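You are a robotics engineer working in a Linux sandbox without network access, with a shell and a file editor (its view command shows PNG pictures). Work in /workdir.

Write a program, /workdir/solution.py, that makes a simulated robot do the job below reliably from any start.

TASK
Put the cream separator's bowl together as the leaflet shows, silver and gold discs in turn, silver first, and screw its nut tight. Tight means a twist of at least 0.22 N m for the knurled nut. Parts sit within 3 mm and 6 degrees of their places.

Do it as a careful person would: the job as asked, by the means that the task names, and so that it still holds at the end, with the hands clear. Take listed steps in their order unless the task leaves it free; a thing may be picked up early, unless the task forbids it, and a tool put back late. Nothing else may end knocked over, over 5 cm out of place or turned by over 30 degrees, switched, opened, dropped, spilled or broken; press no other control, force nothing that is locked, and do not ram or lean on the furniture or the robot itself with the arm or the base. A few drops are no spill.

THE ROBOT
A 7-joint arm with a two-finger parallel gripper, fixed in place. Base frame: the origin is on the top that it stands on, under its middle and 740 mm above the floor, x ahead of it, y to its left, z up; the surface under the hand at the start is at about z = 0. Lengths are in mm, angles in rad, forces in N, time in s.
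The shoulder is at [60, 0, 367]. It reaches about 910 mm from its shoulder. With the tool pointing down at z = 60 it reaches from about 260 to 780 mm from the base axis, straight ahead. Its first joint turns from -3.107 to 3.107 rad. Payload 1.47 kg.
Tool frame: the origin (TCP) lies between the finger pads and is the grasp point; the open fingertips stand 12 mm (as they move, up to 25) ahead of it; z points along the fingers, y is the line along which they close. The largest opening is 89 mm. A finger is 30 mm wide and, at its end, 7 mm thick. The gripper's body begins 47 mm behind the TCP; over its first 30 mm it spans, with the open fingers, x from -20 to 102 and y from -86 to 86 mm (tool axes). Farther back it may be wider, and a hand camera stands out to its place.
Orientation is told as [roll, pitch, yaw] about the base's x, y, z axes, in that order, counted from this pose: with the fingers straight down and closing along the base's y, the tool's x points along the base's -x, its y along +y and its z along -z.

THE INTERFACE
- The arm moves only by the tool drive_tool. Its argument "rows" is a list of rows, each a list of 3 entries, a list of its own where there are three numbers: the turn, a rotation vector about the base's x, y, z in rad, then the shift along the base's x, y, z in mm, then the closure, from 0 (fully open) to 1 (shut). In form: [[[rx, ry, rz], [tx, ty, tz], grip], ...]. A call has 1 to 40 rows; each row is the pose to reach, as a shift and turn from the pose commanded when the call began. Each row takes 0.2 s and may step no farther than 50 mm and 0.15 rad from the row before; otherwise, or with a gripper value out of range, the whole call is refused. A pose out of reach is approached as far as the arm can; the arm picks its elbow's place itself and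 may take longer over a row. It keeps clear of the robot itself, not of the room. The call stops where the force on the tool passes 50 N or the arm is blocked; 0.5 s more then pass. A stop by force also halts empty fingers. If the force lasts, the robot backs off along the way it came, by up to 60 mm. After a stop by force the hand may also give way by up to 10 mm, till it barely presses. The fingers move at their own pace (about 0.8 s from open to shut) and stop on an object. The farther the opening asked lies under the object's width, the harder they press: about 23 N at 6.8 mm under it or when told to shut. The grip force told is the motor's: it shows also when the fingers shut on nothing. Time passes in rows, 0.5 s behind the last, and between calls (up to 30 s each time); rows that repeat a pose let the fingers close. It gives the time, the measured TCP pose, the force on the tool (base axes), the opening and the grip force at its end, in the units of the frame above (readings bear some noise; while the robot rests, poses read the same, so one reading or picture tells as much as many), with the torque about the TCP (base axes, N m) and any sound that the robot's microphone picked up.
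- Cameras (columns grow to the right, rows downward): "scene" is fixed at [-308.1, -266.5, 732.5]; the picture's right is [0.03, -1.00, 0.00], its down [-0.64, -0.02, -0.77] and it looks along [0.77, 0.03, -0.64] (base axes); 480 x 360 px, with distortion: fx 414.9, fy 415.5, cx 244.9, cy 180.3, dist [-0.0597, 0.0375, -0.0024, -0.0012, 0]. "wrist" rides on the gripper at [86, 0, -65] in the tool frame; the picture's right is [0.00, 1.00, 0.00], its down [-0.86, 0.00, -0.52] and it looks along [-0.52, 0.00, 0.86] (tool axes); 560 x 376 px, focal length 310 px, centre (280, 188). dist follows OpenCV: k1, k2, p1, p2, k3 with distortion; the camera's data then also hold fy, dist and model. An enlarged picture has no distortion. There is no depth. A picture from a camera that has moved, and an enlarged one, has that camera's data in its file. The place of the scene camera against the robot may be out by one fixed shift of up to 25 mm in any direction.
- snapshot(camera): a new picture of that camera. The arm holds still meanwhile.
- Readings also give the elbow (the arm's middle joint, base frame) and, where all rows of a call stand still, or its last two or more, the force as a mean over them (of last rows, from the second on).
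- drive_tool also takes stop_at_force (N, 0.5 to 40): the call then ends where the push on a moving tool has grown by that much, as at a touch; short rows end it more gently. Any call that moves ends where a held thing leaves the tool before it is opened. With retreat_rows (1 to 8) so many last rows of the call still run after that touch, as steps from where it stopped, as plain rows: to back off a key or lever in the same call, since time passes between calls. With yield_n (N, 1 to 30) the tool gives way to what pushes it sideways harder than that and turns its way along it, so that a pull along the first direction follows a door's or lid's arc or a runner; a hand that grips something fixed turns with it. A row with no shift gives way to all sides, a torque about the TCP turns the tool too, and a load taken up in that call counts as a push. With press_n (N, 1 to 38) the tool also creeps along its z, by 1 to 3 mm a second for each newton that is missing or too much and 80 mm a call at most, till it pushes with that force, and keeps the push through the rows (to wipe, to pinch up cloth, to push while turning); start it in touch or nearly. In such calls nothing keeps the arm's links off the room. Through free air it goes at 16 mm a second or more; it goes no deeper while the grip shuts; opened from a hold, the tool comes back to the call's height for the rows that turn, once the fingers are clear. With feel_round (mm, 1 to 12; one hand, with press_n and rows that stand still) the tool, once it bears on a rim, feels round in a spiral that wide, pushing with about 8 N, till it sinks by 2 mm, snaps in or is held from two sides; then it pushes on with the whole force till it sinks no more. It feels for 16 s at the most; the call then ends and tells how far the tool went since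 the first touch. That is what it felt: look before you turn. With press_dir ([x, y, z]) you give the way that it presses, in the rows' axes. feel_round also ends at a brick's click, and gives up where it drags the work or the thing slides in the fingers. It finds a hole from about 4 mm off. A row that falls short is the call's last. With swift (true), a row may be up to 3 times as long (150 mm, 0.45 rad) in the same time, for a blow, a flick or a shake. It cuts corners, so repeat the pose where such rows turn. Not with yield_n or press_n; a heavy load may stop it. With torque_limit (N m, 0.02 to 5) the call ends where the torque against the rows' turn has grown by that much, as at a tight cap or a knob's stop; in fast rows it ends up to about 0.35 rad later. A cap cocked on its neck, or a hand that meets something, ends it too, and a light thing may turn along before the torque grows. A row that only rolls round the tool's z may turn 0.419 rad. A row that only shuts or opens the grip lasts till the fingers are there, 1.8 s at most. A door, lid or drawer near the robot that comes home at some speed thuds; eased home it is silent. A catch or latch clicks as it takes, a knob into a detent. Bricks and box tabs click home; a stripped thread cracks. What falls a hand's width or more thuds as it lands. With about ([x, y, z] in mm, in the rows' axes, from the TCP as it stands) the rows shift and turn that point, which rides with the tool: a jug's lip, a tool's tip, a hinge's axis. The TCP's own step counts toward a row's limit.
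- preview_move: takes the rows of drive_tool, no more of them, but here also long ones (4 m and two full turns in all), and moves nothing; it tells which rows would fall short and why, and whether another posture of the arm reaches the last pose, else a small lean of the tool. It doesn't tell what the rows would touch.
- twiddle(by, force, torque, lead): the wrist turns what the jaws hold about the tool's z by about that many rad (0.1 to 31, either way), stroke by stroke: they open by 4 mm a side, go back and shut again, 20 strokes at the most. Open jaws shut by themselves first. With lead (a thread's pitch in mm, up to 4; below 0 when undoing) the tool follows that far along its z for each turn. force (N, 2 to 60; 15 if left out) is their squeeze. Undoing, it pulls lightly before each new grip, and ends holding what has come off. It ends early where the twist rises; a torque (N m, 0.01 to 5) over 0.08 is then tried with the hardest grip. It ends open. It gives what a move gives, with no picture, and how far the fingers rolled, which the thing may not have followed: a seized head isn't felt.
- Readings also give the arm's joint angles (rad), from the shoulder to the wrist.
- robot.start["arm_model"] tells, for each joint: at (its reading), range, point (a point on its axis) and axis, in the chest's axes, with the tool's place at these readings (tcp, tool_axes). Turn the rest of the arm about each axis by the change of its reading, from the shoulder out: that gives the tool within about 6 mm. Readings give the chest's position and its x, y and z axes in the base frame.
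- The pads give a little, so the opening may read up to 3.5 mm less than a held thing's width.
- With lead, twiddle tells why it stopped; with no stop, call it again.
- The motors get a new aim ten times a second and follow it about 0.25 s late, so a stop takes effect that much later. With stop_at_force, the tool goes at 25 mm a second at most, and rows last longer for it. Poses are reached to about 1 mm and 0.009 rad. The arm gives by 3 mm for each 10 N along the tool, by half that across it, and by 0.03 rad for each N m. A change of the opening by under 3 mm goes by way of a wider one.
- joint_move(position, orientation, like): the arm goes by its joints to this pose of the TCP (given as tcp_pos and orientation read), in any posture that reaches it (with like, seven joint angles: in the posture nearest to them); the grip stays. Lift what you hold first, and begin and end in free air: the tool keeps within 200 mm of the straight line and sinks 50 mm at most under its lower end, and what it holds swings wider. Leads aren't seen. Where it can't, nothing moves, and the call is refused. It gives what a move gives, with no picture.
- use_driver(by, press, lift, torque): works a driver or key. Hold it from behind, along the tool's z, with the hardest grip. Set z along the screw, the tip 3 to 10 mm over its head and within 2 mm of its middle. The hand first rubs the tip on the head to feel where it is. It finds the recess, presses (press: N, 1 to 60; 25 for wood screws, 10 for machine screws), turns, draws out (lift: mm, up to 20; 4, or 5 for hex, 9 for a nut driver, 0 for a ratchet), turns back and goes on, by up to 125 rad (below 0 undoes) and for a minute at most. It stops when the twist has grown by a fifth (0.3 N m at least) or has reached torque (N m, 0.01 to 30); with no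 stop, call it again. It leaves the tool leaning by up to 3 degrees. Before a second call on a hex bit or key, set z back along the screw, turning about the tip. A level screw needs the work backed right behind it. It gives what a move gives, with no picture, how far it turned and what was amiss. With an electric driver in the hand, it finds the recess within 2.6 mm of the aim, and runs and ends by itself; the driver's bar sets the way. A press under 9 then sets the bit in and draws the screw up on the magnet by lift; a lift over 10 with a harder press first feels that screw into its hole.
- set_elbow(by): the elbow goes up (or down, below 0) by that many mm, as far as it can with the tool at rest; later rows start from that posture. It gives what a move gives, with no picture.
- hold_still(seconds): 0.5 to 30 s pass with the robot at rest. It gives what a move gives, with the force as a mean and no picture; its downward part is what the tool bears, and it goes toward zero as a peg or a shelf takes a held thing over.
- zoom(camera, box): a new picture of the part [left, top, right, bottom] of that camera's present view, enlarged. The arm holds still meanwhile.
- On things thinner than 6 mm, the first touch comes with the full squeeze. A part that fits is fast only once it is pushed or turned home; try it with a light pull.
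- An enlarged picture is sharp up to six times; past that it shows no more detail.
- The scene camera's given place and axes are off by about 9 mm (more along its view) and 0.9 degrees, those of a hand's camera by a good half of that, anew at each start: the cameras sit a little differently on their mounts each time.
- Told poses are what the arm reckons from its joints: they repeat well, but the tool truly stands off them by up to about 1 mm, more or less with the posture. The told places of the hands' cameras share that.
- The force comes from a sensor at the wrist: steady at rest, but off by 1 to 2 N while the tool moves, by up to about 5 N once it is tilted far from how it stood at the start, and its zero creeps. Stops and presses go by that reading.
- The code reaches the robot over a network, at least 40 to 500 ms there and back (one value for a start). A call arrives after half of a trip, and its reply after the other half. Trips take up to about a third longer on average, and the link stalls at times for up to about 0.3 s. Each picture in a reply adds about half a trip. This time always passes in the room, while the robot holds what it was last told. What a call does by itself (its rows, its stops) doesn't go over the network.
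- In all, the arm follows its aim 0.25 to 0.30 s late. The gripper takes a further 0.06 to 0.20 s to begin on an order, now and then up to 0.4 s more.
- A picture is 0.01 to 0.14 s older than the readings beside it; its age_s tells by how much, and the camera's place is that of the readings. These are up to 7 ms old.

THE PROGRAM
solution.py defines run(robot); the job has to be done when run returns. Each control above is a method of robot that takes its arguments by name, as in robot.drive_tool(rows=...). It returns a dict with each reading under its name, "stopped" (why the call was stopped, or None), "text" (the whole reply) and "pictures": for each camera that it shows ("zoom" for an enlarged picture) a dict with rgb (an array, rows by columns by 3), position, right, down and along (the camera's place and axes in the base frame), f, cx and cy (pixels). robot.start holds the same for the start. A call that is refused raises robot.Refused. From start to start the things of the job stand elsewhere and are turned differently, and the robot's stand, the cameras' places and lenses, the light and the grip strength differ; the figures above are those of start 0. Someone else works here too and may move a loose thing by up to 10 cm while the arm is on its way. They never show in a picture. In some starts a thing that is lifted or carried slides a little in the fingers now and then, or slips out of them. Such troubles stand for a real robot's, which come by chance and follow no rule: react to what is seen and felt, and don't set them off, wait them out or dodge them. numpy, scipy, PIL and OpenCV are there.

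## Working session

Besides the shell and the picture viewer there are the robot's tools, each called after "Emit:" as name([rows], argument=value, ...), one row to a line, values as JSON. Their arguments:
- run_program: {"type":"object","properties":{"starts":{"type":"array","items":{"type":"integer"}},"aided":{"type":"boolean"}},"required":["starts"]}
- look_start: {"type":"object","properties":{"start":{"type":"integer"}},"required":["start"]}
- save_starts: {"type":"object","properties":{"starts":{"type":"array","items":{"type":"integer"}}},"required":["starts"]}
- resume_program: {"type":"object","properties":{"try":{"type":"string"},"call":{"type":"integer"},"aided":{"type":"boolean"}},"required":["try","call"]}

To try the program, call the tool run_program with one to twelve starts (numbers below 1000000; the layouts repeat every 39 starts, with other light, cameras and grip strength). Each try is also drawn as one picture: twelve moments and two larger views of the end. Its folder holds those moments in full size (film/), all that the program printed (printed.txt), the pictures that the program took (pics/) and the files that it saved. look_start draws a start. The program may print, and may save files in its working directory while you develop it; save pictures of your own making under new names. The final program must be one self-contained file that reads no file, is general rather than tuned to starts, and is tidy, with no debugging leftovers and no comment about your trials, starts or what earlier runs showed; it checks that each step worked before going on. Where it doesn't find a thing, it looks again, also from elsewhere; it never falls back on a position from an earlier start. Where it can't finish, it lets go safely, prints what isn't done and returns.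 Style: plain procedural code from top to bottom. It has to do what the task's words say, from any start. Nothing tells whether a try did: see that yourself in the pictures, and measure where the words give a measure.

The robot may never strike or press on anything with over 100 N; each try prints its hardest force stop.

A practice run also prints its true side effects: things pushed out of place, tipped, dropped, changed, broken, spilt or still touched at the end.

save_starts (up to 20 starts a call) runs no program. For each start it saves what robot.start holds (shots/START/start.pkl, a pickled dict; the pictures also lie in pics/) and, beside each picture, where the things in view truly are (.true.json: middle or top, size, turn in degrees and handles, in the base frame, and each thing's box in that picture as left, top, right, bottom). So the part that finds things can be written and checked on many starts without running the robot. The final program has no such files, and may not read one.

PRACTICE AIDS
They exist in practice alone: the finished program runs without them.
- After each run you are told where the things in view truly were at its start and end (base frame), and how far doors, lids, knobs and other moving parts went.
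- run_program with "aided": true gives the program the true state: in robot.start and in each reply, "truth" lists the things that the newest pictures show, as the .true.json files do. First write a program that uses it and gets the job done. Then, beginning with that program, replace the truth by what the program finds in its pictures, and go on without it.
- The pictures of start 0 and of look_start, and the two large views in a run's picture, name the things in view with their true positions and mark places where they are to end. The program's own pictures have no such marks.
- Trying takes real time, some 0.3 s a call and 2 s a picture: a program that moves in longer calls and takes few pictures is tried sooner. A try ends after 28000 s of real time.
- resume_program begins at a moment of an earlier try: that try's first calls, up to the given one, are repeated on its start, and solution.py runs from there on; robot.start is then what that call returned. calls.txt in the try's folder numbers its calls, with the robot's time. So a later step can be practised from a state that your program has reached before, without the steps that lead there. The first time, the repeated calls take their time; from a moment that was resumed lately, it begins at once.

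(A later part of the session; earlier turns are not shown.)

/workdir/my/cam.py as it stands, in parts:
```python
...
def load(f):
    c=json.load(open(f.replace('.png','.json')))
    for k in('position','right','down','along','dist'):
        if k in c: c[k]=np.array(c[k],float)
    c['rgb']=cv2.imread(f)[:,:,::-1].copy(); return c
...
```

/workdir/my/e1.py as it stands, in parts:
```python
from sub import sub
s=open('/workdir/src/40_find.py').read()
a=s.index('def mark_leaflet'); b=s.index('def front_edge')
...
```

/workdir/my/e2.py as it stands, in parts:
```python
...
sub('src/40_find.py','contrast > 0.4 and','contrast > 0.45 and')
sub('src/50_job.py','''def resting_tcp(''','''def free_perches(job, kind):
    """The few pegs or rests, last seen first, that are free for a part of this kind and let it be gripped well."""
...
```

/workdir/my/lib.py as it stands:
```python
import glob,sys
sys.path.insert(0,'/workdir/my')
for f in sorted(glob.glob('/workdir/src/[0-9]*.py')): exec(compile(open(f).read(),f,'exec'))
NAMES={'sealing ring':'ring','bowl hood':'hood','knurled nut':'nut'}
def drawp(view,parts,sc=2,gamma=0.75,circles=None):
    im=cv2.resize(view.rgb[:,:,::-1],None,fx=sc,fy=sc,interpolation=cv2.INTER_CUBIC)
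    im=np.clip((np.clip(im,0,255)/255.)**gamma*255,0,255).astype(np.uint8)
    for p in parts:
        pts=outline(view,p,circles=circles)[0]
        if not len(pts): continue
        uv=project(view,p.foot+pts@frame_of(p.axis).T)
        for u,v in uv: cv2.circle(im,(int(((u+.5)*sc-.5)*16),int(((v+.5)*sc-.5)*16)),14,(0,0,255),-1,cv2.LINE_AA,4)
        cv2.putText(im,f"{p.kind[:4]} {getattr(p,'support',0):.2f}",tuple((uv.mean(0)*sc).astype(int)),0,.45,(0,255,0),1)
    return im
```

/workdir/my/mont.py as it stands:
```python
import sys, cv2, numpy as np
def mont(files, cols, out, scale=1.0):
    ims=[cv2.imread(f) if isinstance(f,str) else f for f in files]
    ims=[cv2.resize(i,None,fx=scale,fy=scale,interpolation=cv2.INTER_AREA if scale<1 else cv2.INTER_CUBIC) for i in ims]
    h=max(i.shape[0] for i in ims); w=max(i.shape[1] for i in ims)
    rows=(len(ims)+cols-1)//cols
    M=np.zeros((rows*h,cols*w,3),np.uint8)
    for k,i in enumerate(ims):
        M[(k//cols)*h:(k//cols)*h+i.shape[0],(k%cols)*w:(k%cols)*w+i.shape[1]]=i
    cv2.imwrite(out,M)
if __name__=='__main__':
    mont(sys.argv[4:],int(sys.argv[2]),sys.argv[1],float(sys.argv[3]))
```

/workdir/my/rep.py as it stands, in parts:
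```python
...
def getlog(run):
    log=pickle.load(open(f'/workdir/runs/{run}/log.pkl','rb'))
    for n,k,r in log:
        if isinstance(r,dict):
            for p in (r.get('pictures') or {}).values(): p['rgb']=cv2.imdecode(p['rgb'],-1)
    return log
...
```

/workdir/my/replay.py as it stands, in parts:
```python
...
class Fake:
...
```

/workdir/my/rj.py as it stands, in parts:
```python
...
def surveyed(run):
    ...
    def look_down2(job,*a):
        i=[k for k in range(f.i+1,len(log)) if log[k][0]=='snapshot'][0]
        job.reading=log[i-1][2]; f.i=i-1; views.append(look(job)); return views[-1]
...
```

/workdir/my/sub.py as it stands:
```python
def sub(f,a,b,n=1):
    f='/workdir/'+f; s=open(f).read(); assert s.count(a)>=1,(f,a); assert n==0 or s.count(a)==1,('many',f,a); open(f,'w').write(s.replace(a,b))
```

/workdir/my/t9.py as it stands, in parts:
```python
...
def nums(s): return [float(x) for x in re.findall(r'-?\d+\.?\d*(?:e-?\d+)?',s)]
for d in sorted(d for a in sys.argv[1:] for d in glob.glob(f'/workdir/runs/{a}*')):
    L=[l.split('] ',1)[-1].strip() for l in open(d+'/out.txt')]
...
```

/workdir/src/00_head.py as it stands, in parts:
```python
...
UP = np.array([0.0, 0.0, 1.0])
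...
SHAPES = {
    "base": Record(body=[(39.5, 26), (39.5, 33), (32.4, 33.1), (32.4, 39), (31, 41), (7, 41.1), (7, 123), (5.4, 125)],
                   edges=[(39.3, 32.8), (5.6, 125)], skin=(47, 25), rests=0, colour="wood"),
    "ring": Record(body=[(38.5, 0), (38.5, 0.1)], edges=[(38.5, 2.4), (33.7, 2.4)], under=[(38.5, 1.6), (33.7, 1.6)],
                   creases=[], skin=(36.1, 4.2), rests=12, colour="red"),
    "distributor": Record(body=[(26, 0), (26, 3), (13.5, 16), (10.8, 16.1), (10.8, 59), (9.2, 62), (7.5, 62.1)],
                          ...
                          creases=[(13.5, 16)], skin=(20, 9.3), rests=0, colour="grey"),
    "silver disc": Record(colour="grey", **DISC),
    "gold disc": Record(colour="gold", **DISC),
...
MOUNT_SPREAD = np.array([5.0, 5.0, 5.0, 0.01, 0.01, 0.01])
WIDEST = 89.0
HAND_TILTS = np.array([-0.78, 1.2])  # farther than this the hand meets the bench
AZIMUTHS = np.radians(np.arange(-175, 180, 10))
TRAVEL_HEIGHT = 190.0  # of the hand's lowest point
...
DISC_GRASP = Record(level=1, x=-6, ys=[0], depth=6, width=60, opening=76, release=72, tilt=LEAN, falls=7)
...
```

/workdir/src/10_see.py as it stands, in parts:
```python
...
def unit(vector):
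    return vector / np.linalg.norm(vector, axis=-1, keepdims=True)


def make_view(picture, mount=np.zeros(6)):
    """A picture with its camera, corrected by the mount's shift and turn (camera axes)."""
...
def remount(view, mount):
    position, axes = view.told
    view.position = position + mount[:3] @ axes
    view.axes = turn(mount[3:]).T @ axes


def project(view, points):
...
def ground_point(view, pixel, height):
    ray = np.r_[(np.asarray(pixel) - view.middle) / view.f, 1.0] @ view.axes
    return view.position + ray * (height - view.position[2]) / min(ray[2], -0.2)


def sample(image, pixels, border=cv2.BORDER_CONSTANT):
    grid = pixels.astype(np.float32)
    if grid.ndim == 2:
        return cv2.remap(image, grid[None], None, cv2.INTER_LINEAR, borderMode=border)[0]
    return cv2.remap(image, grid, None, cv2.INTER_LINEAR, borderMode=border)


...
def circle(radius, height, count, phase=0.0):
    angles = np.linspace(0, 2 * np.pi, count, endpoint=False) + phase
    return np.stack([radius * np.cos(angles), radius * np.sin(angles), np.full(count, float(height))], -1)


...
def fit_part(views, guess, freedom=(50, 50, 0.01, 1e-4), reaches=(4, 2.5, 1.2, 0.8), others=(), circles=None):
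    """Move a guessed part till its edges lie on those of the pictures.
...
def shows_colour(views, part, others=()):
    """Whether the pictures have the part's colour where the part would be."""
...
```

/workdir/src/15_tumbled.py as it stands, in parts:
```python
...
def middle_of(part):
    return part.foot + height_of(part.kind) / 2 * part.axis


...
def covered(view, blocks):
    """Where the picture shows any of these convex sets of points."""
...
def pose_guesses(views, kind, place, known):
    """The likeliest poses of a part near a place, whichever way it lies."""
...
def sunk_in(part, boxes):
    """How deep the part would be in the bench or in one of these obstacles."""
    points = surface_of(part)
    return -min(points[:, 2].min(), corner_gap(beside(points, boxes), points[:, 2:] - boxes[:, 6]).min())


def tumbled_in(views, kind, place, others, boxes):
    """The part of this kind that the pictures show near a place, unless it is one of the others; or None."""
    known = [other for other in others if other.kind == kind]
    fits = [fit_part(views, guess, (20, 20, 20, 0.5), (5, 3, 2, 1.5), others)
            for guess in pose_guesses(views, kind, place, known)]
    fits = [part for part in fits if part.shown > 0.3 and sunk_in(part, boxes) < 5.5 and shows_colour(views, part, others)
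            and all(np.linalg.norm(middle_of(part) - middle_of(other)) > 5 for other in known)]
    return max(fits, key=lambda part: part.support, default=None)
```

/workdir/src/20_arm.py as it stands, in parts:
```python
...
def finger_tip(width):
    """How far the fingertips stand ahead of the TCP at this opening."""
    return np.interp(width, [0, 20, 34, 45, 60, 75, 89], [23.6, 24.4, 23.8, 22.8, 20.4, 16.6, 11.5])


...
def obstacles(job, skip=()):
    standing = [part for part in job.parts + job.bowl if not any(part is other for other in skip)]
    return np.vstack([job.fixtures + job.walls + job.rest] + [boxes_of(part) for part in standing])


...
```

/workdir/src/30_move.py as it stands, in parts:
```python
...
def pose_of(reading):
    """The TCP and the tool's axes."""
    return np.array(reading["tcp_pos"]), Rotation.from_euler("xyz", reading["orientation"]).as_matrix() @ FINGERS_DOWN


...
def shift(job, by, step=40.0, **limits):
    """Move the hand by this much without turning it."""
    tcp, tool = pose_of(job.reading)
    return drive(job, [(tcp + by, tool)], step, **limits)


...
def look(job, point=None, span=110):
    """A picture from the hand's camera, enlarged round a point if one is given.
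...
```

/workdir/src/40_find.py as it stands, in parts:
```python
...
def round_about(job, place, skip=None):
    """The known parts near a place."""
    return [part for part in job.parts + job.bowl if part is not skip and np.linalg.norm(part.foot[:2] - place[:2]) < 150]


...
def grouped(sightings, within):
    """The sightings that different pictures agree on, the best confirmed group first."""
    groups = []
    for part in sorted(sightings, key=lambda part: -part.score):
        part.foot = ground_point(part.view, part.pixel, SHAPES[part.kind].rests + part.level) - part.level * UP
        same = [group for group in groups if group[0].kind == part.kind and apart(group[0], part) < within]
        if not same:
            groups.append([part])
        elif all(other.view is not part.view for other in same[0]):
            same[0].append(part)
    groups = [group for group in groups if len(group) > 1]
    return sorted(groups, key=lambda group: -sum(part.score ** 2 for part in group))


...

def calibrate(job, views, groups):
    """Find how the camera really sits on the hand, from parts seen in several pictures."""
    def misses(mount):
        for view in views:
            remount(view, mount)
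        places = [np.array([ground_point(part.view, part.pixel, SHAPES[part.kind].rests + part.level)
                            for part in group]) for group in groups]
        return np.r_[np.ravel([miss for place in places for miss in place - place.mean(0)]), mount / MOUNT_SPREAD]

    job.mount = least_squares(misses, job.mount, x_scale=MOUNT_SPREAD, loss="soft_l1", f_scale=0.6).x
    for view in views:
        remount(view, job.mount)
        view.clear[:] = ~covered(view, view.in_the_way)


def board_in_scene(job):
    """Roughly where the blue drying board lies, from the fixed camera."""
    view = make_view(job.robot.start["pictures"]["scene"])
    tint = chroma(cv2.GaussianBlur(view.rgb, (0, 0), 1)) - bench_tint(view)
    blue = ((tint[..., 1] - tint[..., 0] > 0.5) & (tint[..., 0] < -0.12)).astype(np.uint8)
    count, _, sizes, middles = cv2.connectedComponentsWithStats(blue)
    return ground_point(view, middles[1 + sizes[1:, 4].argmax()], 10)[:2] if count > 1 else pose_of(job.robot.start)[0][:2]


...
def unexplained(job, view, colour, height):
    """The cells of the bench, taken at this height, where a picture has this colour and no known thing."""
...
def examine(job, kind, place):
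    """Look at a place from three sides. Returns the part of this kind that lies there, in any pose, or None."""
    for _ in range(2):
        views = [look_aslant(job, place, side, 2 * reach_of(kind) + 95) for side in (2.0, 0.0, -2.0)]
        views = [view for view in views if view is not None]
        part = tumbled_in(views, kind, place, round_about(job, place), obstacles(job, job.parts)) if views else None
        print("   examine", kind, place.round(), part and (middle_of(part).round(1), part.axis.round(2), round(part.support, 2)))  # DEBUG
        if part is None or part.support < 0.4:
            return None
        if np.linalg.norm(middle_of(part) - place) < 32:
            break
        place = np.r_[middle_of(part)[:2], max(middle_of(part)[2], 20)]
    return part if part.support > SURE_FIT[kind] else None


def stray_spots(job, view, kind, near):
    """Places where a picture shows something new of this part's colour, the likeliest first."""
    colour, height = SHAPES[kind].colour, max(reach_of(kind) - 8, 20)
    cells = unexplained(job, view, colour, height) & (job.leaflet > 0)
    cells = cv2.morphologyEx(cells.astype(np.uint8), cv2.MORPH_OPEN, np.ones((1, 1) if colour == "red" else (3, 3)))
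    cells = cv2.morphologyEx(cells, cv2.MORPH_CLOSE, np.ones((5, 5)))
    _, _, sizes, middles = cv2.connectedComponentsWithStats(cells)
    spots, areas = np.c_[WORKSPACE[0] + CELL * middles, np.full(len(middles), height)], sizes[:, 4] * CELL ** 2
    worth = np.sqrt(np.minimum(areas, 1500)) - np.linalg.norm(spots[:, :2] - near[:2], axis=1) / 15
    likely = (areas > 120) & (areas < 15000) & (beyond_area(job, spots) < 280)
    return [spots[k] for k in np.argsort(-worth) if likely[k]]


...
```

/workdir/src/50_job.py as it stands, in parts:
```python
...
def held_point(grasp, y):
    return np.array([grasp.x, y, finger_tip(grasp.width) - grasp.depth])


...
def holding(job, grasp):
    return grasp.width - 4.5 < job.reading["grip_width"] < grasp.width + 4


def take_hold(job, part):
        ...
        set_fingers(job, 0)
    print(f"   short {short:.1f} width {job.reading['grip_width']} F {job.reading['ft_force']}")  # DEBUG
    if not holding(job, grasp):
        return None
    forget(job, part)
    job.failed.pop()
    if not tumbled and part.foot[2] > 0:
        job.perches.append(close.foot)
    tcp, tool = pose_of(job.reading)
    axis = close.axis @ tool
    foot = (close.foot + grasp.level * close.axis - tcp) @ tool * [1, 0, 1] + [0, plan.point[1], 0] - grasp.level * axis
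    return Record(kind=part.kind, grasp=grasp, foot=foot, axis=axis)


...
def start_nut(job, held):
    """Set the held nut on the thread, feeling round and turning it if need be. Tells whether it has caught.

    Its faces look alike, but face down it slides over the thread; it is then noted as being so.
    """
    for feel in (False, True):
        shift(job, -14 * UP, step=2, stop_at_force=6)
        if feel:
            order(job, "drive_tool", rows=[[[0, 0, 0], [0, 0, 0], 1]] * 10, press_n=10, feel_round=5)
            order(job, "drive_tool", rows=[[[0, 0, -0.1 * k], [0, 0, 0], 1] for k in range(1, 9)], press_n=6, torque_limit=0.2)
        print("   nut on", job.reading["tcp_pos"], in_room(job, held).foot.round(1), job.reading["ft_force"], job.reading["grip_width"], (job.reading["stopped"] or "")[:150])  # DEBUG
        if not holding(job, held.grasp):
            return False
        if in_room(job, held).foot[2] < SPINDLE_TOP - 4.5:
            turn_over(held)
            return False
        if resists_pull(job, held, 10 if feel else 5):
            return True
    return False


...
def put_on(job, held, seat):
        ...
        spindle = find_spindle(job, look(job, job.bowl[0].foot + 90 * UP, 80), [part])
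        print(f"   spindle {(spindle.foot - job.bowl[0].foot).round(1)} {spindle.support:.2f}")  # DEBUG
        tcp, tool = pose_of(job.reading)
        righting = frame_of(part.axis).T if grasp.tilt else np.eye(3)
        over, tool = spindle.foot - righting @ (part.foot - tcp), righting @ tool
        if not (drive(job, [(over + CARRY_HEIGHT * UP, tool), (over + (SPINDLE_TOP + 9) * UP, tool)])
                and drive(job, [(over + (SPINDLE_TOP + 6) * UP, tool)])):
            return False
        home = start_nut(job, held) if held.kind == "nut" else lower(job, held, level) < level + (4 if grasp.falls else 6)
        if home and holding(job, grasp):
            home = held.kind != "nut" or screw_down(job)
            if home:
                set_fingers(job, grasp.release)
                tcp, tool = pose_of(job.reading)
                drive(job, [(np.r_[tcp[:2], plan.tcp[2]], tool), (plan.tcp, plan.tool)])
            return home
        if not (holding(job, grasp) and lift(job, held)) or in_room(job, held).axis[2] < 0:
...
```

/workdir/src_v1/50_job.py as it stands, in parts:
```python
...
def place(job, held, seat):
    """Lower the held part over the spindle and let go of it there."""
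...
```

View /workdir/my/m1.png

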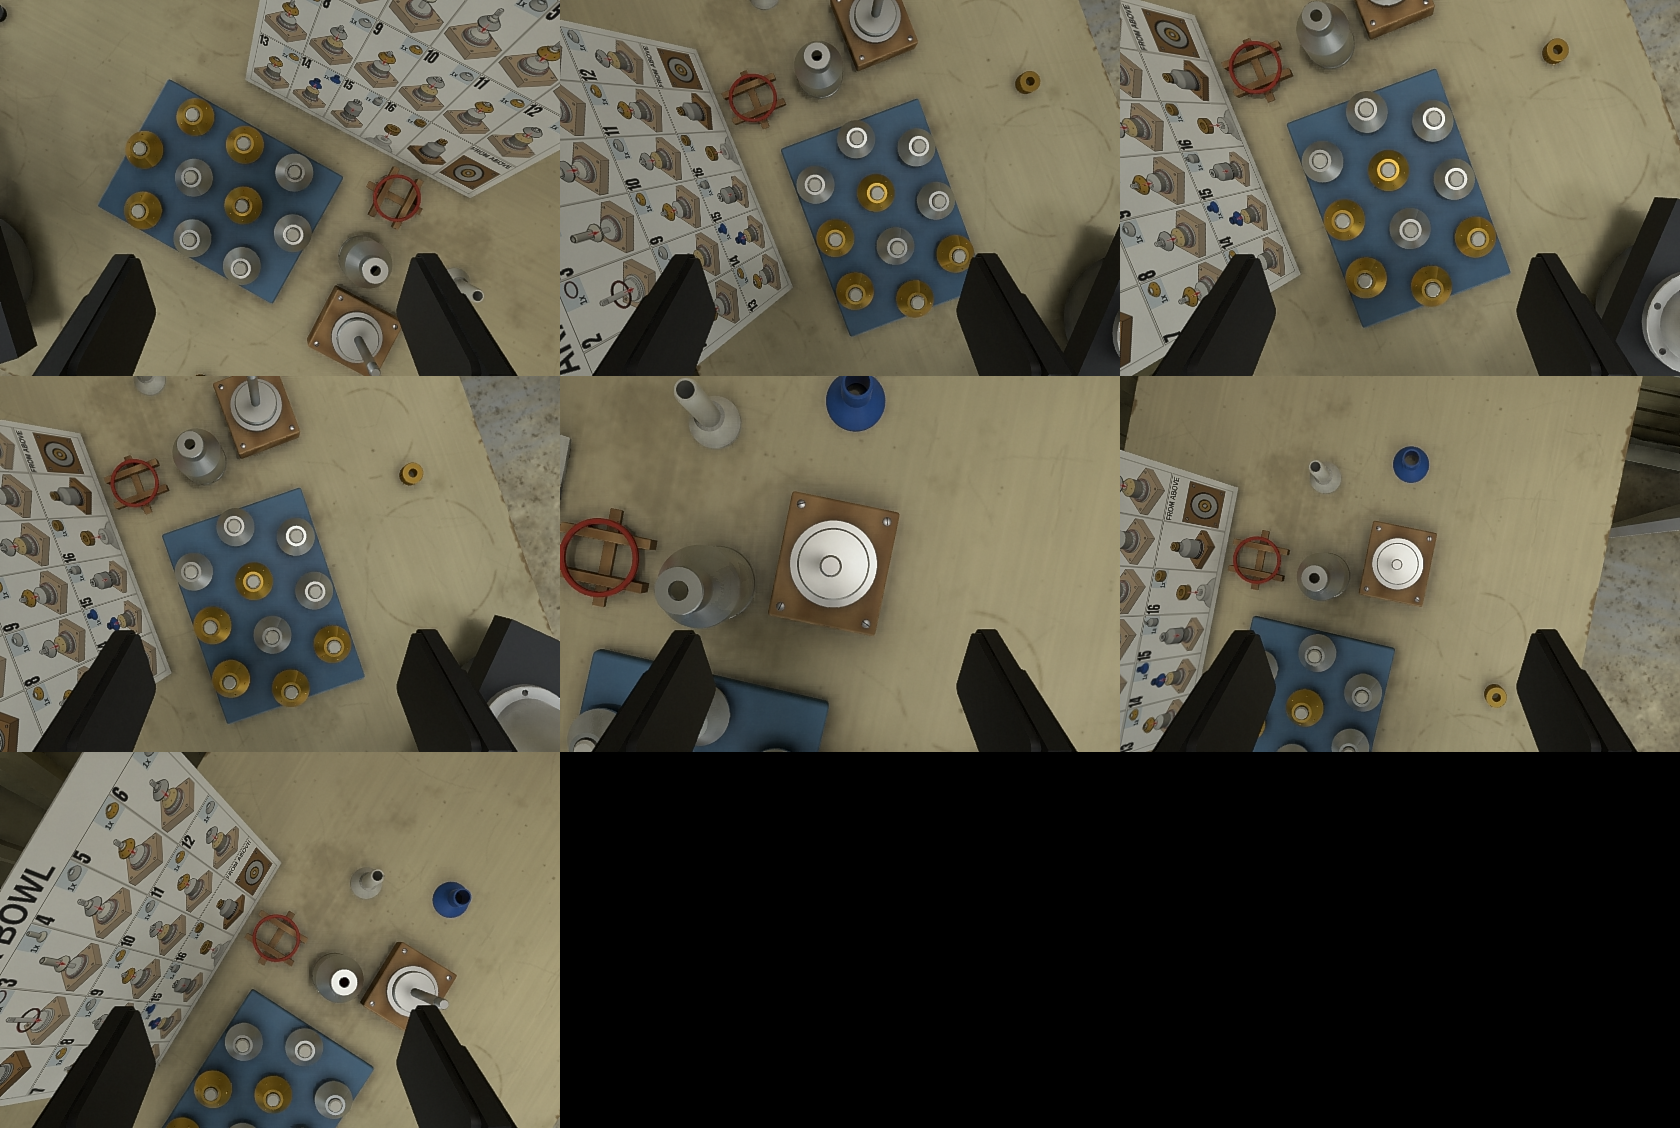

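```bash
cd /workdir/my; cat > t11.py <<'E'
from rj import *
import sys,glob,pickle
from multiprocessing import Pool
def one(run):
    cal=lib.calibrate; rec=[]
    def hook(job,views,groups):
        cal(job,views,groups); rec.append((list(views),groups))
    lib.calibrate=hook
    try: log,job,views=surveyed(run)
    except Exception as e: print(run,repr(e)); return None
    finally: lib.calibrate=cal
    vs,gs=rec[-1]
    snaps=[k for k in range(1,len(log)) if log[k][0]=='snapshot'][:len(vs)]
    return run,job.mount,[(log[k][2]['pictures']['wrist'],log[k-1][2]['tcp_pos'],log[k-1][2]['orientation'],log[k-1][2]['grip_width']) for k in snaps],[[(p.kind,[v is p.view for v in vs].index(True),p.pixel,p.level) for p in g] for g in gs]
runs=sorted(d.split('/')[-1] for a in sys.argv[1:] for d in glob.glob(f'/workdir/runs/{a}*'))
with Pool(2) as p: R=[r for r in p.map(one,runs) if r]
pickle.dump(R,open('cal.pkl','wb'))
E
time python t11.py 019 020 021
cat > t12.py <<'E'
from rj import *
import pickle
R=pickle.load(open('cal.pkl','rb')); ims=[]
for run,mount,pics,gs in R[0:28:7]:
    pic,tcp,ori,w=pics[0]; v=make_view(pic,mount); tcp,tool=pose_of(dict(tcp_pos=tcp,orientation=ori))
    im=cv2.resize(((v.rgb[:,:,::-1]/255)**.5*255).astype(np.uint8),None,fx=4,fy=4,interpolation=cv2.INTER_CUBIC)
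    tip=finger_tip(w)
    for s in (1,-1):
        P=np.array([(x,s*w/2,tip) for x in np.arange(-15,15.1,3)]+[(x,s*w/2,tip-z) for z in range(0,30,3) for x in (-15,15)]+[(15,s*(w/2+y),tip) for y in (3.5,7)])
        for u in project(v,tcp+P@tool.T): cv2.circle(im,tuple((((u+.5)*4-.5)*16).astype(int)),30,(0,0,255),-1,cv2.LINE_AA,4)
    ims+= [im[940:,330:730],im[940:,1510:1910]]; print(run,w)
mont(ims,4,'m1.png',1)
E
python t12.py
```

```text
019_start18 88.7
019_start26 88.9
020_start33 88.9
021_start62 88.7
real	2m50.082s
user	4m57.641s
sys	0m11.513s
```

View /workdir/my/m1.png

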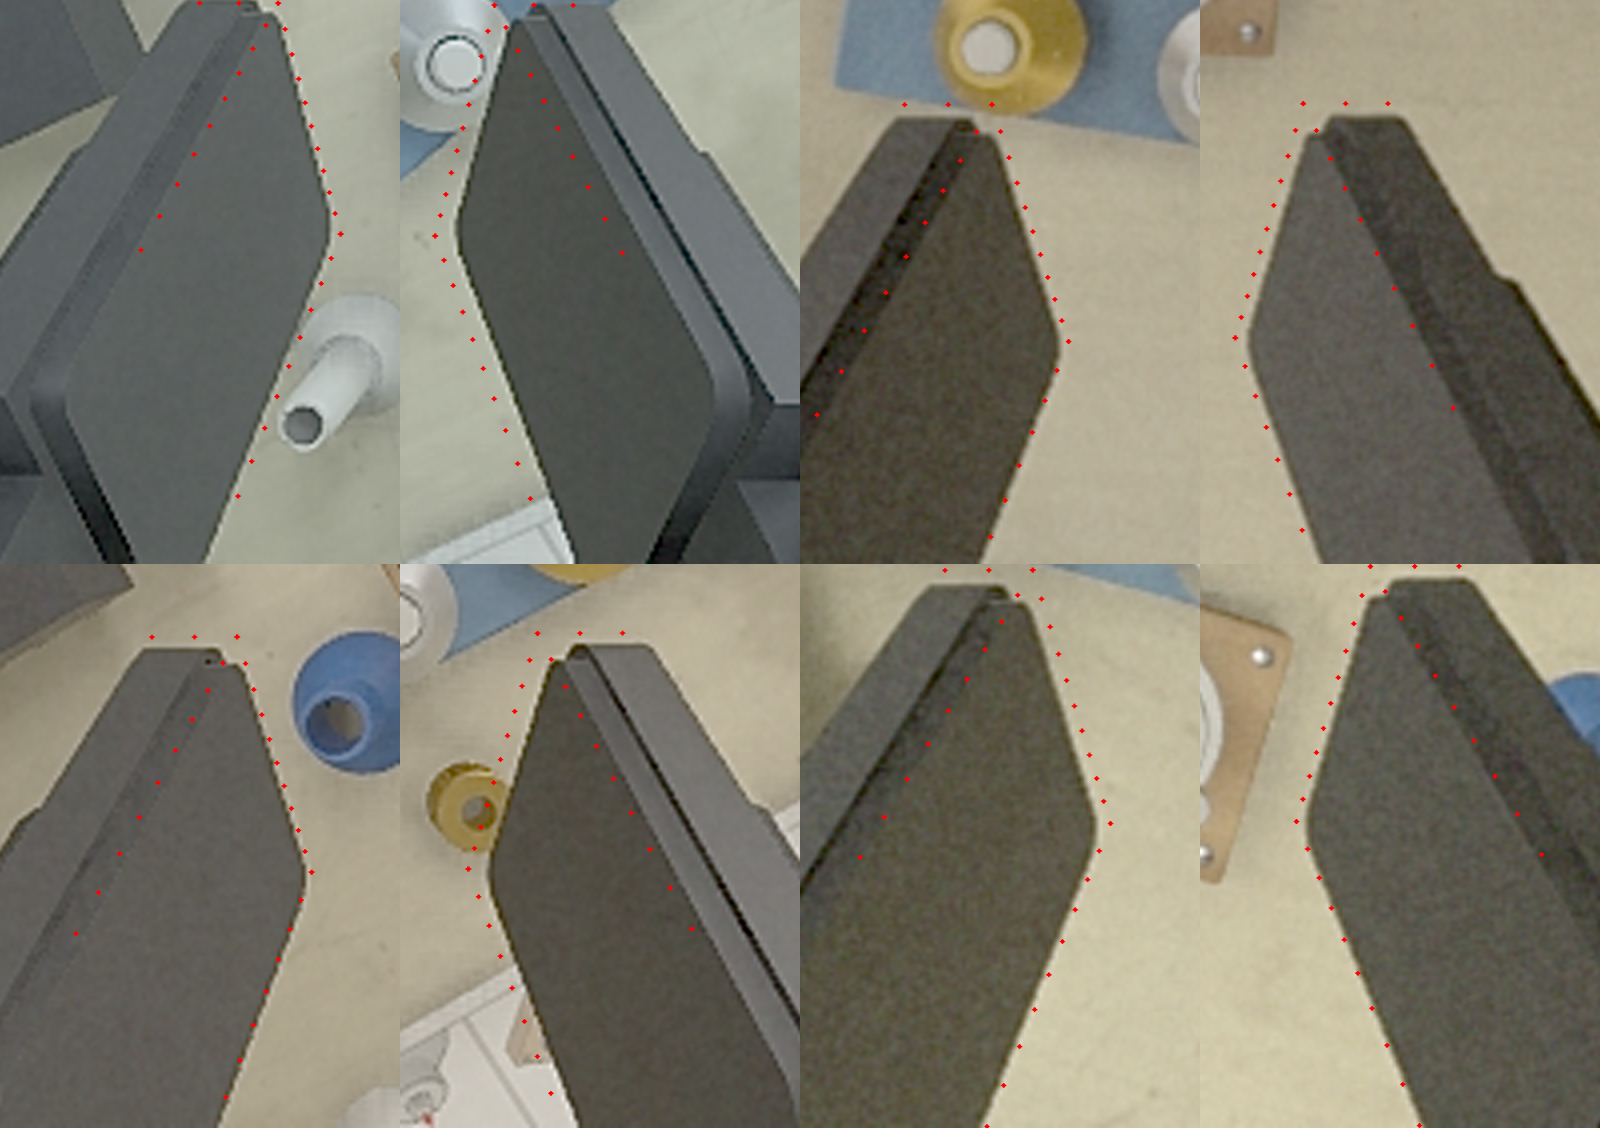

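```bash
cd /workdir/my; cat > t13.py <<'E'
from rj import *
import pickle,re
R=pickle.load(open('cal.pkl','rb'))
def nums(s): return [float(x) for x in re.findall(r'-?\d+\.?\d*(?:e-?\d+)?',s)]
def heldof(run):
    H=[];first=False
    for l in open(f'/workdir/runs/{run}/out.txt'):
        l=l.split('] ',1)[-1].strip()
        if l.startswith('pick'): first='(1, -6, 6, 0.66)' in l
        if l.startswith('held') and first: H.append(nums(l)); first=False
    return np.median(H,axis=0)[:3]
def marks(view,tcp,tool,bright,X,Z):
    steps=np.arange(-30,30.1,.5); out=[]
    for side in (1,-1):
        for ends in ([(-9,Z),(7,Z)],[(X,Z-5),(X,Z-19)]):
            P=tcp+np.insert(np.linspace(*ends,8),1,side*44.45,axis=1)@tool.T
            px=project(view,P); al=unit(px[-1]-px[0]); n=np.array([al[1],-al[0]])
            prof=sample(bright,px[:,None]-side*steps[:,None]*[1,0],cv2.BORDER_REPLICATE)
            rise=np.maximum(np.diff(prof,axis=1),0); rise=np.maximum(rise-.6*rise.max(1,keepdims=True),0)
            mid=(steps[1:]+steps[:-1])/2; near=abs(mid-mid[rise.argmax(1)][:,None])<2.6
            off=(rise*near*mid).sum(1)/(rise*near).sum(1)
            out+=[(p,q,n) for p,q in zip(P,px-side*off[:,None]*[1,0])]
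    return [np.array(c) for c in zip(*out)]
def solve(r,X,Z,wf=1.0):
    run,mount,pics,gs=r
    views=[make_view(p[0]) for p in pics]; tcp,tool=pose_of(dict(tcp_pos=pics[0][1],orientation=pics[0][2]))
    bright=cv2.GaussianBlur(np.max([v.rgb.mean(-1) for v in views],axis=0),(0,0),1)
    m=np.zeros(6)
    for _ in range(3):
        remount(views[0],m); P,Q,N=marks(views[0],tcp,tool,bright,X,Z)
        def f(m):
            for v in views: remount(v,m)
            pl=[np.array([ground_point(views[k],px,SHAPES[kind].rests+lv) for kind,k,px,lv in g]) for g in gs]
            return np.r_[wf*((project(views[0],P)-Q)*N).sum(1),0.4*np.ravel([x for p in pl for x in p-p.mean(0)]),m/MOUNT_SPREAD]
        res=least_squares(f,m,x_scale=MOUNT_SPREAD,loss='soft_l1',f_scale=.6); m=res.x
    pt=tcp+tool@[-6,0,14]
    remount(views[0],m); loc=(pt-views[0].position)@views[0].axes.T
    remount(views[0],mount); old=(views[0].position+loc@views[0].axes-pt)@tool
    return m,old,np.sqrt(np.mean(res.fun[:32]**2))/wf,res.fun[:32].reshape(4,8).mean(1)/wf
if __name__=='__main__':
  for X,Z in ((-15,10.7),(-14,10.7),(-14,10.2)):
    D=[];H=[];F=[]
    for r in R:
        m,old,rms,ff=solve(r,X,Z); h=heldof(r[0]); D.append(old); H.append(h); F.append(ff)
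        if X==-15: print(r[0],(m*[1,1,1,1e3,1e3,1e3]).round(1),old.round(1),h.round(1),round(rms,2))
    D,H=np.array(D),np.array(H); print(X,Z,'mean old',D.mean(0).round(2),'held mean',H.mean(0).round(2),'sd',H.std(0).round(2),'sd after',(H-D).std(0).round(2),np.mean(F,axis=0).round(2))
E
time python t13.py
```

```text
019_start18 [ 0.7  8.1 -6.2  8.4  0.2 -1.8] [ 2.5  0.6 -1. ] [ 0.6  0.3 -1.2] 0.1
019_start19 [-4.1  3.  -3.  -6.9 -1.9 -2. ] [-1.   0.6 -1.4] [ 0.6  0.6 -0.2] 0.08
019_start20 [-4.5  7.5  6.3 -1.  -3.6 -3.7] [ 1.2  0.5 -0.9] [ 0.2 -0.1  0.3] 0.09
019_start21 [-0.8 -0.4  4.9 -6.1 -1.6 -5.6] [ 0.   0.9 -1.2] [ 1.1  0.1 -0.6] 0.07
019_start22 [-1.2 -0.6 -4.1  0.3  2.1  0.4] [ 1.   1.7 -0.4] [ 1.   0.8 -1. ] 0.12
019_start23 [ 1.7  1.3  8.1 -5.   6.2  3.7] [ 0.6  0.9 -0.8] [ 0.9  0.4 -1. ] 0.1
019_start25 [-2.4 -0.2 -1.2 -3.3 -0.3 -4.7] [ 1.6  1.  -0.2] [ 1.4 -0.2 -0.4] 0.05
019_start26 [ 2.7 -1.   1.7  5.7 17.5 -3.5] [ 0.5  0.3 -0.4] [ 0.7  1.5 -0.6] 0.11
020_start27 [1.8 1.5 0.4 5.9 1.3 0.1] [ 2.1  1.4 -3.6] [ 1.6  0.7 -1.7] 0.09
020_start28 [ 8.2  8.8  8.1 10.5 -3.   2.7] [1.  0.7 0.2] [ 0.6  1.  -0.5] 0.08
020_start29 [-1.2 -0.2  4.  -7.6  6.1 -1.2] [ 1.   0.6 -0.8] [ 1.   1.  -0.3] 0.08
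020_start30 [-0.6  2.7  1.5 -4.   3.8 -0.5] [ 0.5  0.8 -0.3] [ 0.9 -0.8 -0.8] 0.06
020_start31 [-2.8  2.4 -9.3  1.4 -3.6  1. ] [-0.4  0.   0.9] [-1.  -1.6  0.6] 0.07
020_start32 [  0.6  -1.8 -13.2   1.2  -1.7   4.5] [-0.3  0.5  0.5] [-0.4  0.9  0.6] 0.06
020_start33 [ 0.1  1.4  1.6 -3.8  2.9  2.8] [ 1.   0.7 -0.9] [ 0.7  0.4 -1. ] 0.06
020_start35 [ 4.   5.8 -3.1  5.5  4.1 -1.2] [ 1.4  0.6 -0. ] [ 1.   0.5 -0.5] 0.09
020_start37 [ 3.   3.1  3.7  8.3 -6.4 -0.8] [ 1.6 -0.  -1.2] [ 1.2  0.5 -0.6] 0.06
020_start38 [-0.6 -0.2  3.5  1.2  1.5 -2.1] [ 0.2  0.9 -0.5] [ 0.8  1.6 -0.4] 0.09
021_start45 [ 0.6  1.5  1.7 -3.2  8.4  2.3] [0.  4.2 3.5] [ 1.4  3.8 -1.8] 0.23
021_start58 [ 1.2  3.  -2.  -0.3  1.5 -1.1] [ 0.8  1.1 -1.5] [ 1.2  0.2 -0.4] 0.07
021_start59 [ -1.1 -11.9  10.  -14.9  -2.7  -2.3] [-3.5  0.3 -0.6] [ 0.1  1.6 -0.8] 3.38
021_start62 [ 1.6  6.8  4.3  3.1 -5.4  6.9] [ 0.3 -0.2 -0.4] [ 0.3  1.  -0.4] 0.11
021_start64 [-1.3  1.9 -0.7  4.3 -0.2 -3. ] [ 0.8 -0.   0.5] [-0.1  1.6 -0.3] 0.07
021_start65 [-2.  -2.3 -4.4 10.5  1.   0.7] [1.  1.  0.1] [0.2 0.6 0.2] 0.07
021_start67 [-2.5  1.2  7.4 -1.2  0.  -5.3] [ 0.8  0.3 -0.6] [ 0.6  0.8 -0.7] 0.08
021_start71 [ 1.6  2.2  0.7  2.2  3.8 -1.1] [ 0.9  1.  -1.1] [ 1.   1.2 -0.4] 0.09
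021_start76 [-3.9  2.3  3.7  3.9  0.9 -1. ] [ 1.   1.  -0.5] [ 0.2  2.3 -1. ] 0.08
021_start77 [-3.1  4.9  1.  -2.7  1.6 -6.4] [ 0.6 -1.5 -2. ] [ 1.4 -1.  -1.4] 0.15
-15 10.7 mean old [ 0.61  0.7  -0.52] held mean [ 0.69  0.7  -0.59] sd [0.58 1.02 0.58] sd after [0.99 0.87 1.2 ] [ 0.02  0.05  0.01 -0.01]
-14 10.7 mean old [-0.34  0.7  -0.52] held mean [ 0.69  0.7  -0.59] sd [0.58 1.02 0.58] sd after [0.96 0.87 1.19] [ 0.02  0.06  0.   -0.03]
-14 10.2 mean old [-0.36  0.7  -0.02] held mean [ 0.69  0.7  -0.59] sd [0.58 1.02 0.58] sd after [0.98 0.87 1.19] [ 0.01  0.06  0.01 -0.03]
real	0m9.684s
user	0m9.209s
sys	0m0.657s
```

```bash
cd /workdir/my; cat > t14.py <<'E'
from t13 import *
ims=[]
for r in R:
    run=r[0]
    if run[-2:] not in ('26','30','31','64','76','45','59','18'): continue
    m=solve(r,-15,10.7)[0]; log=getlog(run); idx=[];first=False
    for l in open(f'/workdir/runs/{run}/out.txt'):
        b=l.split('] ',1)[-1].strip()
        if b.startswith('pick'): first='(1, -6, 6, 0.66)' in b
        if b.startswith('held') and first: idx.append(int(l[1:l.index(']')])); first=False
    out=[]
    for i in idx[:5]:
        job=Record(robot=Fake(log),reading=log[i-1][2],mount=m,tint=np.zeros(2)); job.robot.i=i-1
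        v=look(job); tcp,tool=pose_of(job.reading); w=job.reading['grip_width']
        axis=np.array([np.sin(.66),0,-np.cos(.66)]); foot=held_point(DISC_GRASP,0)-axis
        p=fit_part([v],Record(kind='silver disc',foot=tcp+tool@foot,axis=tool@axis),(5,5,2,.1),(5,2.5,1.2,.7))
        out.append(np.r_[(p.foot-tcp)@tool-foot,(p.axis@tool)[1],p.support,w])
    print(run,np.median(out,axis=0).round(2),np.array(out)[:,1].round(1))
    im=drawp(v,[p],2,.6); tip=finger_tip(w)-.8
    for s in (1,-1):
        P=np.array([(x,s*w/2,tip) for x in np.arange(-15,15.1,3)]+[(x,s*w/2,tip-z) for z in range(0,30,3) for x in (-15,15)])
        for u in project(v,tcp+P@tool.T): cv2.circle(im,tuple((((u+.5)*2-.5)*16).astype(int)),20,(0,255,0),-1,cv2.LINE_AA,4)
    ims.append(im[350:,300:820])
mont(ims,4,'m1.png',.95)
E
python t14.py
```

```text
019_start18 [-1.7  -0.26  0.23  0.    0.96 59.2 ] [ 0.1 -0.5 -0.6 -0.2 -0.3]
019_start26 [-0.44  1.1  -0.22 -0.02  0.96 59.3 ] [1.1 1.4 1.1 1.3 1.1]
020_start30 [ 0.74 -1.47 -0.2   0.01  0.98 59.7 ] [-1.5 -1.5 -1.2 -1.8 -1.4]
020_start31 [-0.55 -1.57  0.01  0.02  0.91 58.4 ] [-1.9 -1.5 -1.7 -0.8 -1.6]
021_start45 [-1.42  0.19 -0.94 -0.03  0.38 57.3 ] [0.2 0.1 0.8 0.1]
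021_start59 [ 3.25  1.49  0.23 -0.03  0.89 59.5 ] [1.7 1.5 1.2 1.5 1.2]
021_start64 [-1.4   1.17 -0.48 -0.    0.98 58.3 ] [0.8 1.6 1.8 1.2 1.1]
021_start76 [-0.69  1.21  0.06 -0.02  0.92 58.4 ] [1.  1.4 1.  1.6 1.2]
```

View /workdir/my/m1.png

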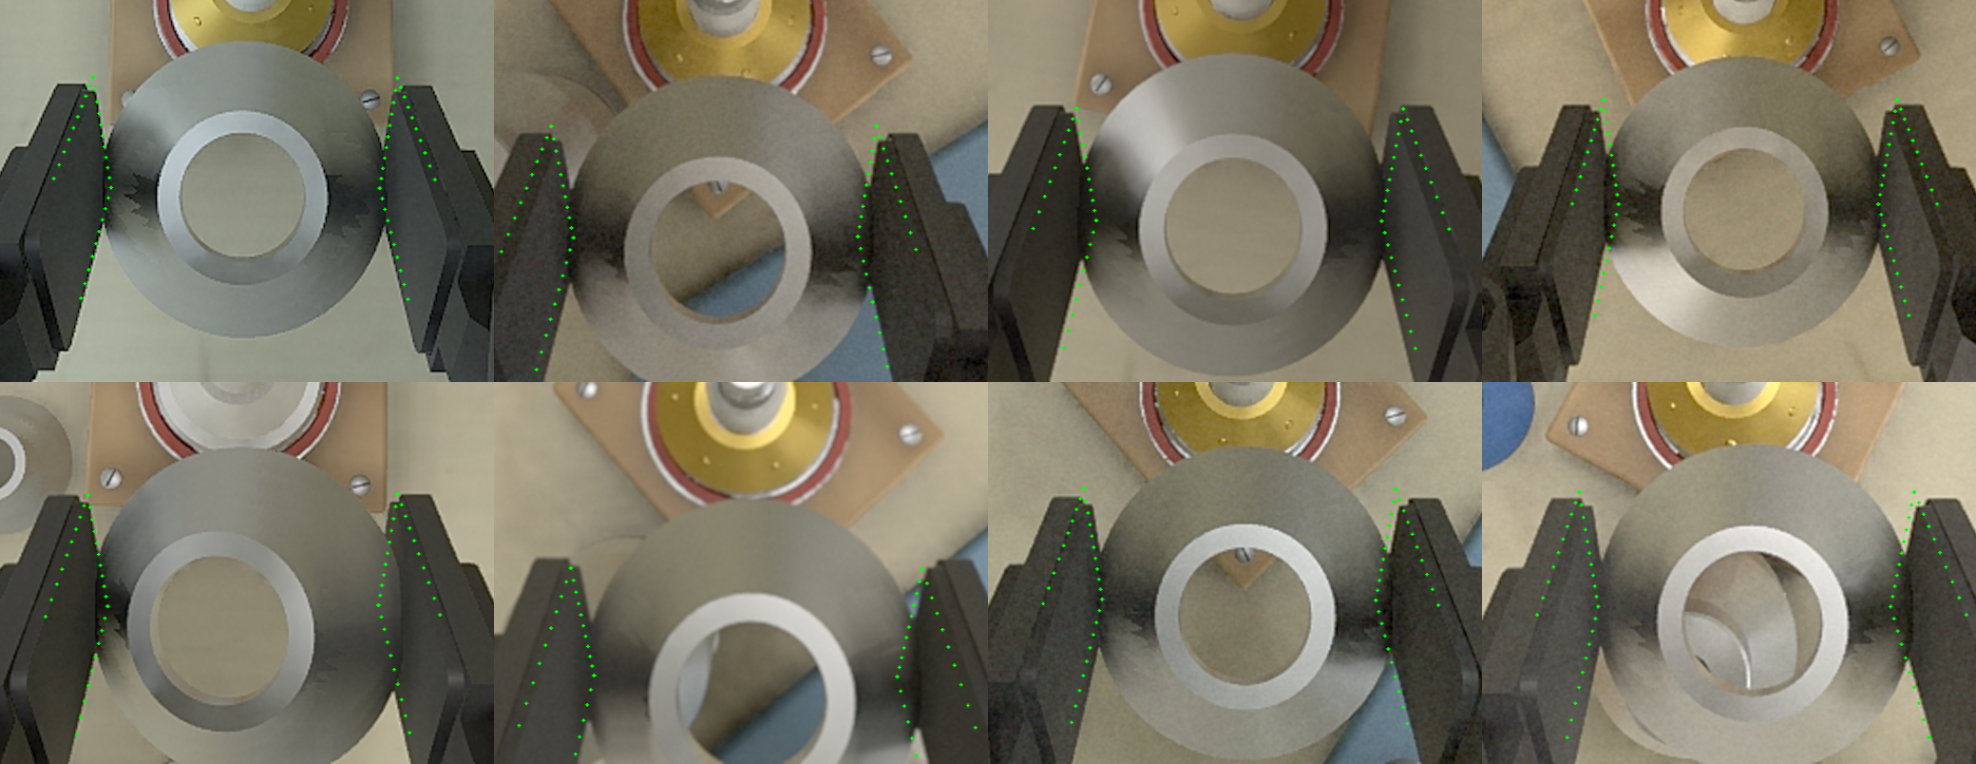

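```bash
cd /workdir/my; cat > e3.py <<'E'
from sub import sub
s=open('/workdir/src/40_find.py').read()
a=s.index('def calibrate'); b=s.index('def board_in_scene')
new='''def finger_marks(views):
    """Points on the open fingers' inner edges, the pixels at which these edges show, and their normals.

    The fingers are dark in every picture, while what lies behind them changes.
    """
    brightest = cv2.GaussianBlur(np.max([view.rgb.mean(-1) for view in views], axis=0), (0, 0), 1)
    (tcp, tool), marks = views[0].hand, []
    for side, ends in product((1, -1), PAD_EDGES):
        points, inward = tcp + (np.linspace(*ends, 8) * [1, side, 1]) @ tool.T, np.array([-side, 0])
        pixels = project(views[0], points)
        normal = unit(pixels[-1] - pixels[0])[::-1] * [1, -1]
        lines = pixels[:, None] + np.outer(np.arange(-20, 20.1, 0.25), inward)
        rises = sample(brightest, lines + inward) - sample(brightest, lines - inward)
        marks += [(point, line[rise.argmax()], normal * (rise.max() > 8)) for point, line, rise in zip(points, lines, rises)]
    return [np.array(column) for column in zip(*marks)]


def calibrate(job, views, groups):
    """Find how the camera really sits on the hand, from parts seen in several pictures and then from the fingers too."""
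    def misses(mount):
        for view in views:
            remount(view, mount)
        places = [np.array([ground_point(part.view, part.pixel, SHAPES[part.kind].rests + part.level)
                            for part in group]) for group in groups]
        return np.r_[0.4 * np.ravel([miss for place in places for miss in place - place.mean(0)]),
                     finger_weight * ((project(views[0], points) - pixels) * normals).sum(1), mount / MOUNT_SPREAD]

    for finger_weight in (0, 1, 1):
        points, pixels, normals = finger_marks(views)
        job.mount = least_squares(misses, job.mount, x_scale=MOUNT_SPREAD, loss="soft_l1", f_scale=0.6).x
        for view in views:
            remount(view, job.mount)
            view.clear[:] = ~covered(view, view.in_the_way)


'''
open('/workdir/src/40_find.py','w').write(s[:a]+new+s[b:])
sub('src/00_head.py','''WIDEST = 89.0
''','''WIDEST = 89.0
PAD_EDGES = [((-10, 44.45, 10.7), (8, 44.45, 10.7)), ((-15, 44.45, 6), (-15, 44.45, -8))]  # of an open finger
''')
sub('src/30_move.py','''    tcp, tool = pose_of(job.reading)
    tip, side = finger_tip(job''','''    tcp, tool = view.hand = pose_of(job.reading)
    tip, side = finger_tip(job''')
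sub('src/50_job.py','shift(job, -14 * UP, step=2, stop_at_force=6)','shift(job, -14 * UP, step=1, stop_at_force=5)')
E
python e3.py; cat > t15.py <<'E'
from rj import *
import pickle
R=pickle.load(open('cal.pkl','rb'))
for run,mount,pics,gs in R:
    views=[]
    for p in pics:
        v=make_view(p[0]); v.hand=pose_of(dict(tcp_pos=p[1],orientation=p[2])); v.in_the_way=[]; views.append(v)
    job=Record(mount=np.zeros(6)); out=[]
    for n in (3,len(views)):
        groups=[[Record(kind=kind,view=views[k],pixel=px,level=lv) for kind,k,px,lv in g if k<n] for g in gs]
        calibrate(job,views[:n],[g for g in groups if len(g)>1]); out.append((job.mount*[1,1,1,1e3,1e3,1e3]).round(1))
    P,Q,N=finger_marks(views); e=((project(views[0],P)-Q)*N).sum(1)
    print(run,*out,np.abs(e).max().round(2),(abs(N).sum(1)>0).sum())
E
time python t15.py
```

```text
019_start18 [ 0.6  8.1 -6.2  8.7  0.5 -2.5] [ 0.7  8.1 -6.2  8.4  0.2 -2.1] 0.48 32
019_start19 [-4.1  2.9 -3.  -7.3 -1.7 -1. ] [-4.1  2.9 -3.  -7.1 -1.9 -2. ] 0.48 32
019_start20 [-4.4  7.5  6.2 -0.7 -3.9 -3.2] [-4.5  7.5  6.2 -1.  -3.6 -3.7] 0.48 32
019_start21 [-0.8 -0.3  4.9 -6.2 -1.4 -5.9] [-0.8 -0.3  4.9 -6.  -1.6 -5.7] 0.47 32
019_start22 [-1.4 -0.6 -4.   0.7  3.1 -0.2] [-1.2 -0.7 -4.1  0.1  2.2  0.6] 0.48 32
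019_start23 [ 1.7  1.3  8.1 -4.8  6.   3.3] [ 1.7  1.2  8.1 -5.   6.1  3.3] 0.48 32
019_start25 [-2.3 -0.3 -1.3 -3.2 -0.7 -4.1] [-2.4 -0.2 -1.2 -3.3 -0.3 -4.6] 0.48 32
019_start26 [ 2.7 -0.9  1.8  6.1 17.3 -2.5] [ 2.7 -0.9  1.8  5.8 17.5 -3.4] 0.48 32
020_start27 [ 1.7  1.5  0.4  6.1  2.3 -0.7] [ 1.8  1.5  0.4  5.9  1.3 -0.2] 0.48 32
020_start28 [ 8.2  8.7  8.1 10.6 -2.9  2.4] [ 8.2  8.7  8.1 10.4 -3.   2.1] 0.48 32
020_start29 [-1.2 -0.2  4.  -7.3  6.1 -0.6] [-1.2 -0.3  4.  -7.7  6.2 -1.1] 0.48 32
020_start30 [-0.6  2.7  1.5 -3.7  4.1 -0.9] [-0.5  2.7  1.5 -3.8  3.7 -0.8] 0.48 32
020_start31 [-2.8  2.4 -9.3  1.3 -3.7  0.6] [-2.9  2.4 -9.3  1.6 -3.6  0.7] 0.47 32
020_start32 [  0.5  -1.8 -13.1   1.1  -1.4   4.1] [  0.6  -1.8 -13.1   1.1  -1.6   4.3] 0.48 32
020_start33 [ 0.   1.3  1.6 -3.7  3.3  1.5] [ 0.   1.4  1.7 -3.7  3.   1.5] 0.48 32
020_start35 [ 4.   5.7 -3.   5.4  4.4 -1.6] [ 4.   5.7 -3.1  5.3  4.2 -1.2] 0.47 32
020_start37 [ 3.   3.1  3.7  9.1 -6.7  0.2] [ 3.   3.1  3.7  8.4 -6.4 -0.4] 0.48 32
020_start38 [-0.6 -0.1  3.5  1.4  1.6 -2.8] [-0.6 -0.1  3.5  1.4  1.4 -2.7] 0.48 32
021_start45 [ 0.4  1.5  1.7 -3.1  9.3  0.3] [ 0.7  1.6  1.7 -3.2  8.4  2.6] 0.7 32
021_start58 [ 1.1  3.  -2.  -0.4  1.8 -1.5] [ 1.1  3.1 -2.  -0.1  1.6 -1.7] 0.48 32
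021_start59 [-1.2 -8.5 11.4 -8.2 -2.4 -4.1] [-1.2 -8.6 11.4 -8.8 -2.4 -3.6] 0.47 21
021_start62 [ 1.7  6.7  4.3  3.  -5.6  8.1] [ 1.6  6.7  4.3  3.  -5.4  7.1] 0.48 32
021_start64 [-1.3  1.8 -0.7  4.2 -0.3 -2.8] [-1.3  1.8 -0.7  4.1 -0.2 -3.2] 0.48 32
021_start65 [-1.9 -2.2 -4.4 10.8  0.9  1.7] [-2.  -2.4 -4.4 10.5  1.   1.4] 0.48 32
021_start67 [-2.4  1.2  7.4 -0.8 -0.  -5.1] [-2.5  1.2  7.4 -1.2  0.1 -4.9] 0.48 32
021_start71 [ 1.5  2.2  0.8  2.2  4.3 -2.4] [ 1.6  2.3  0.8  2.3  3.9 -0.7] 0.48 32
021_start76 [-3.9  2.3  3.6  4.2  0.9 -1.1] [-3.9  2.3  3.7  3.8  0.9 -1.2] 0.47 32
021_start77 [-3.   4.9  0.9 -2.4  1.1 -5.2] [-3.1  4.9  0.9 -2.6  1.6 -6.4] 0.48 32
real	0m6.905s
user	0m6.973s
sys	0m0.100s
```

```bash
cd /workdir/my; cat > e4.py <<'E'
from sub import sub
s=open('/workdir/src/15_tumbled.py').read()
a=s.index('def tumbled_in')
new='''def can_lie_so(job, part):
    """Whether the part would rest on something, without being sunk in the bench or a fixed thing."""
    return sunk_in(part, obstacles(job, job.parts)) < 5.5 and sunk_in(part, obstacles(job)) > -10


def tumbled_in(job, views, kind, place):
    """The part of this kind that the pictures show near a place, unless it is a known one; or None."""
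    others = round_about(job, place)
    known = [other for other in others if other.kind == kind]
    fits = [fit_part(views, guess, (20, 20, 20, 0.5), (5, 3, 2, 1.5), others)
            for guess in pose_guesses(views, kind, place, known)]
    fits = [part for part in fits if part.shown > 0.3 and can_lie_so(job, part) and shows_colour(views, part, others)
            and all(np.linalg.norm(middle_of(part) - middle_of(other)) > 5 for other in known)]
    return max(fits, key=lambda part: part.support, default=None)
'''
open('/workdir/src/15_tumbled.py','w').write(s[:a]+new)
sub('src/40_find.py','tumbled_in(views, kind, place, round_about(job, place), obstacles(job, job.parts))','tumbled_in(job, views, kind, place)')
sub('src/40_find.py','unexplained(job, view, colour, height) & (job.leaflet > 0)','unexplained(job, view, colour, height) & (job.leaflet > height)')
sub('src/50_job.py','''    for _ in range(3):
        plan = plan_placing''','''    for slack in (5, 8, 14):
        plan = plan_placing''')
sub('src/50_job.py','< level + (4 if grasp.falls else 6)','< level + slack')
E
python e4.py; cd ..; sh mk.sh
```

```text
(no output)
```

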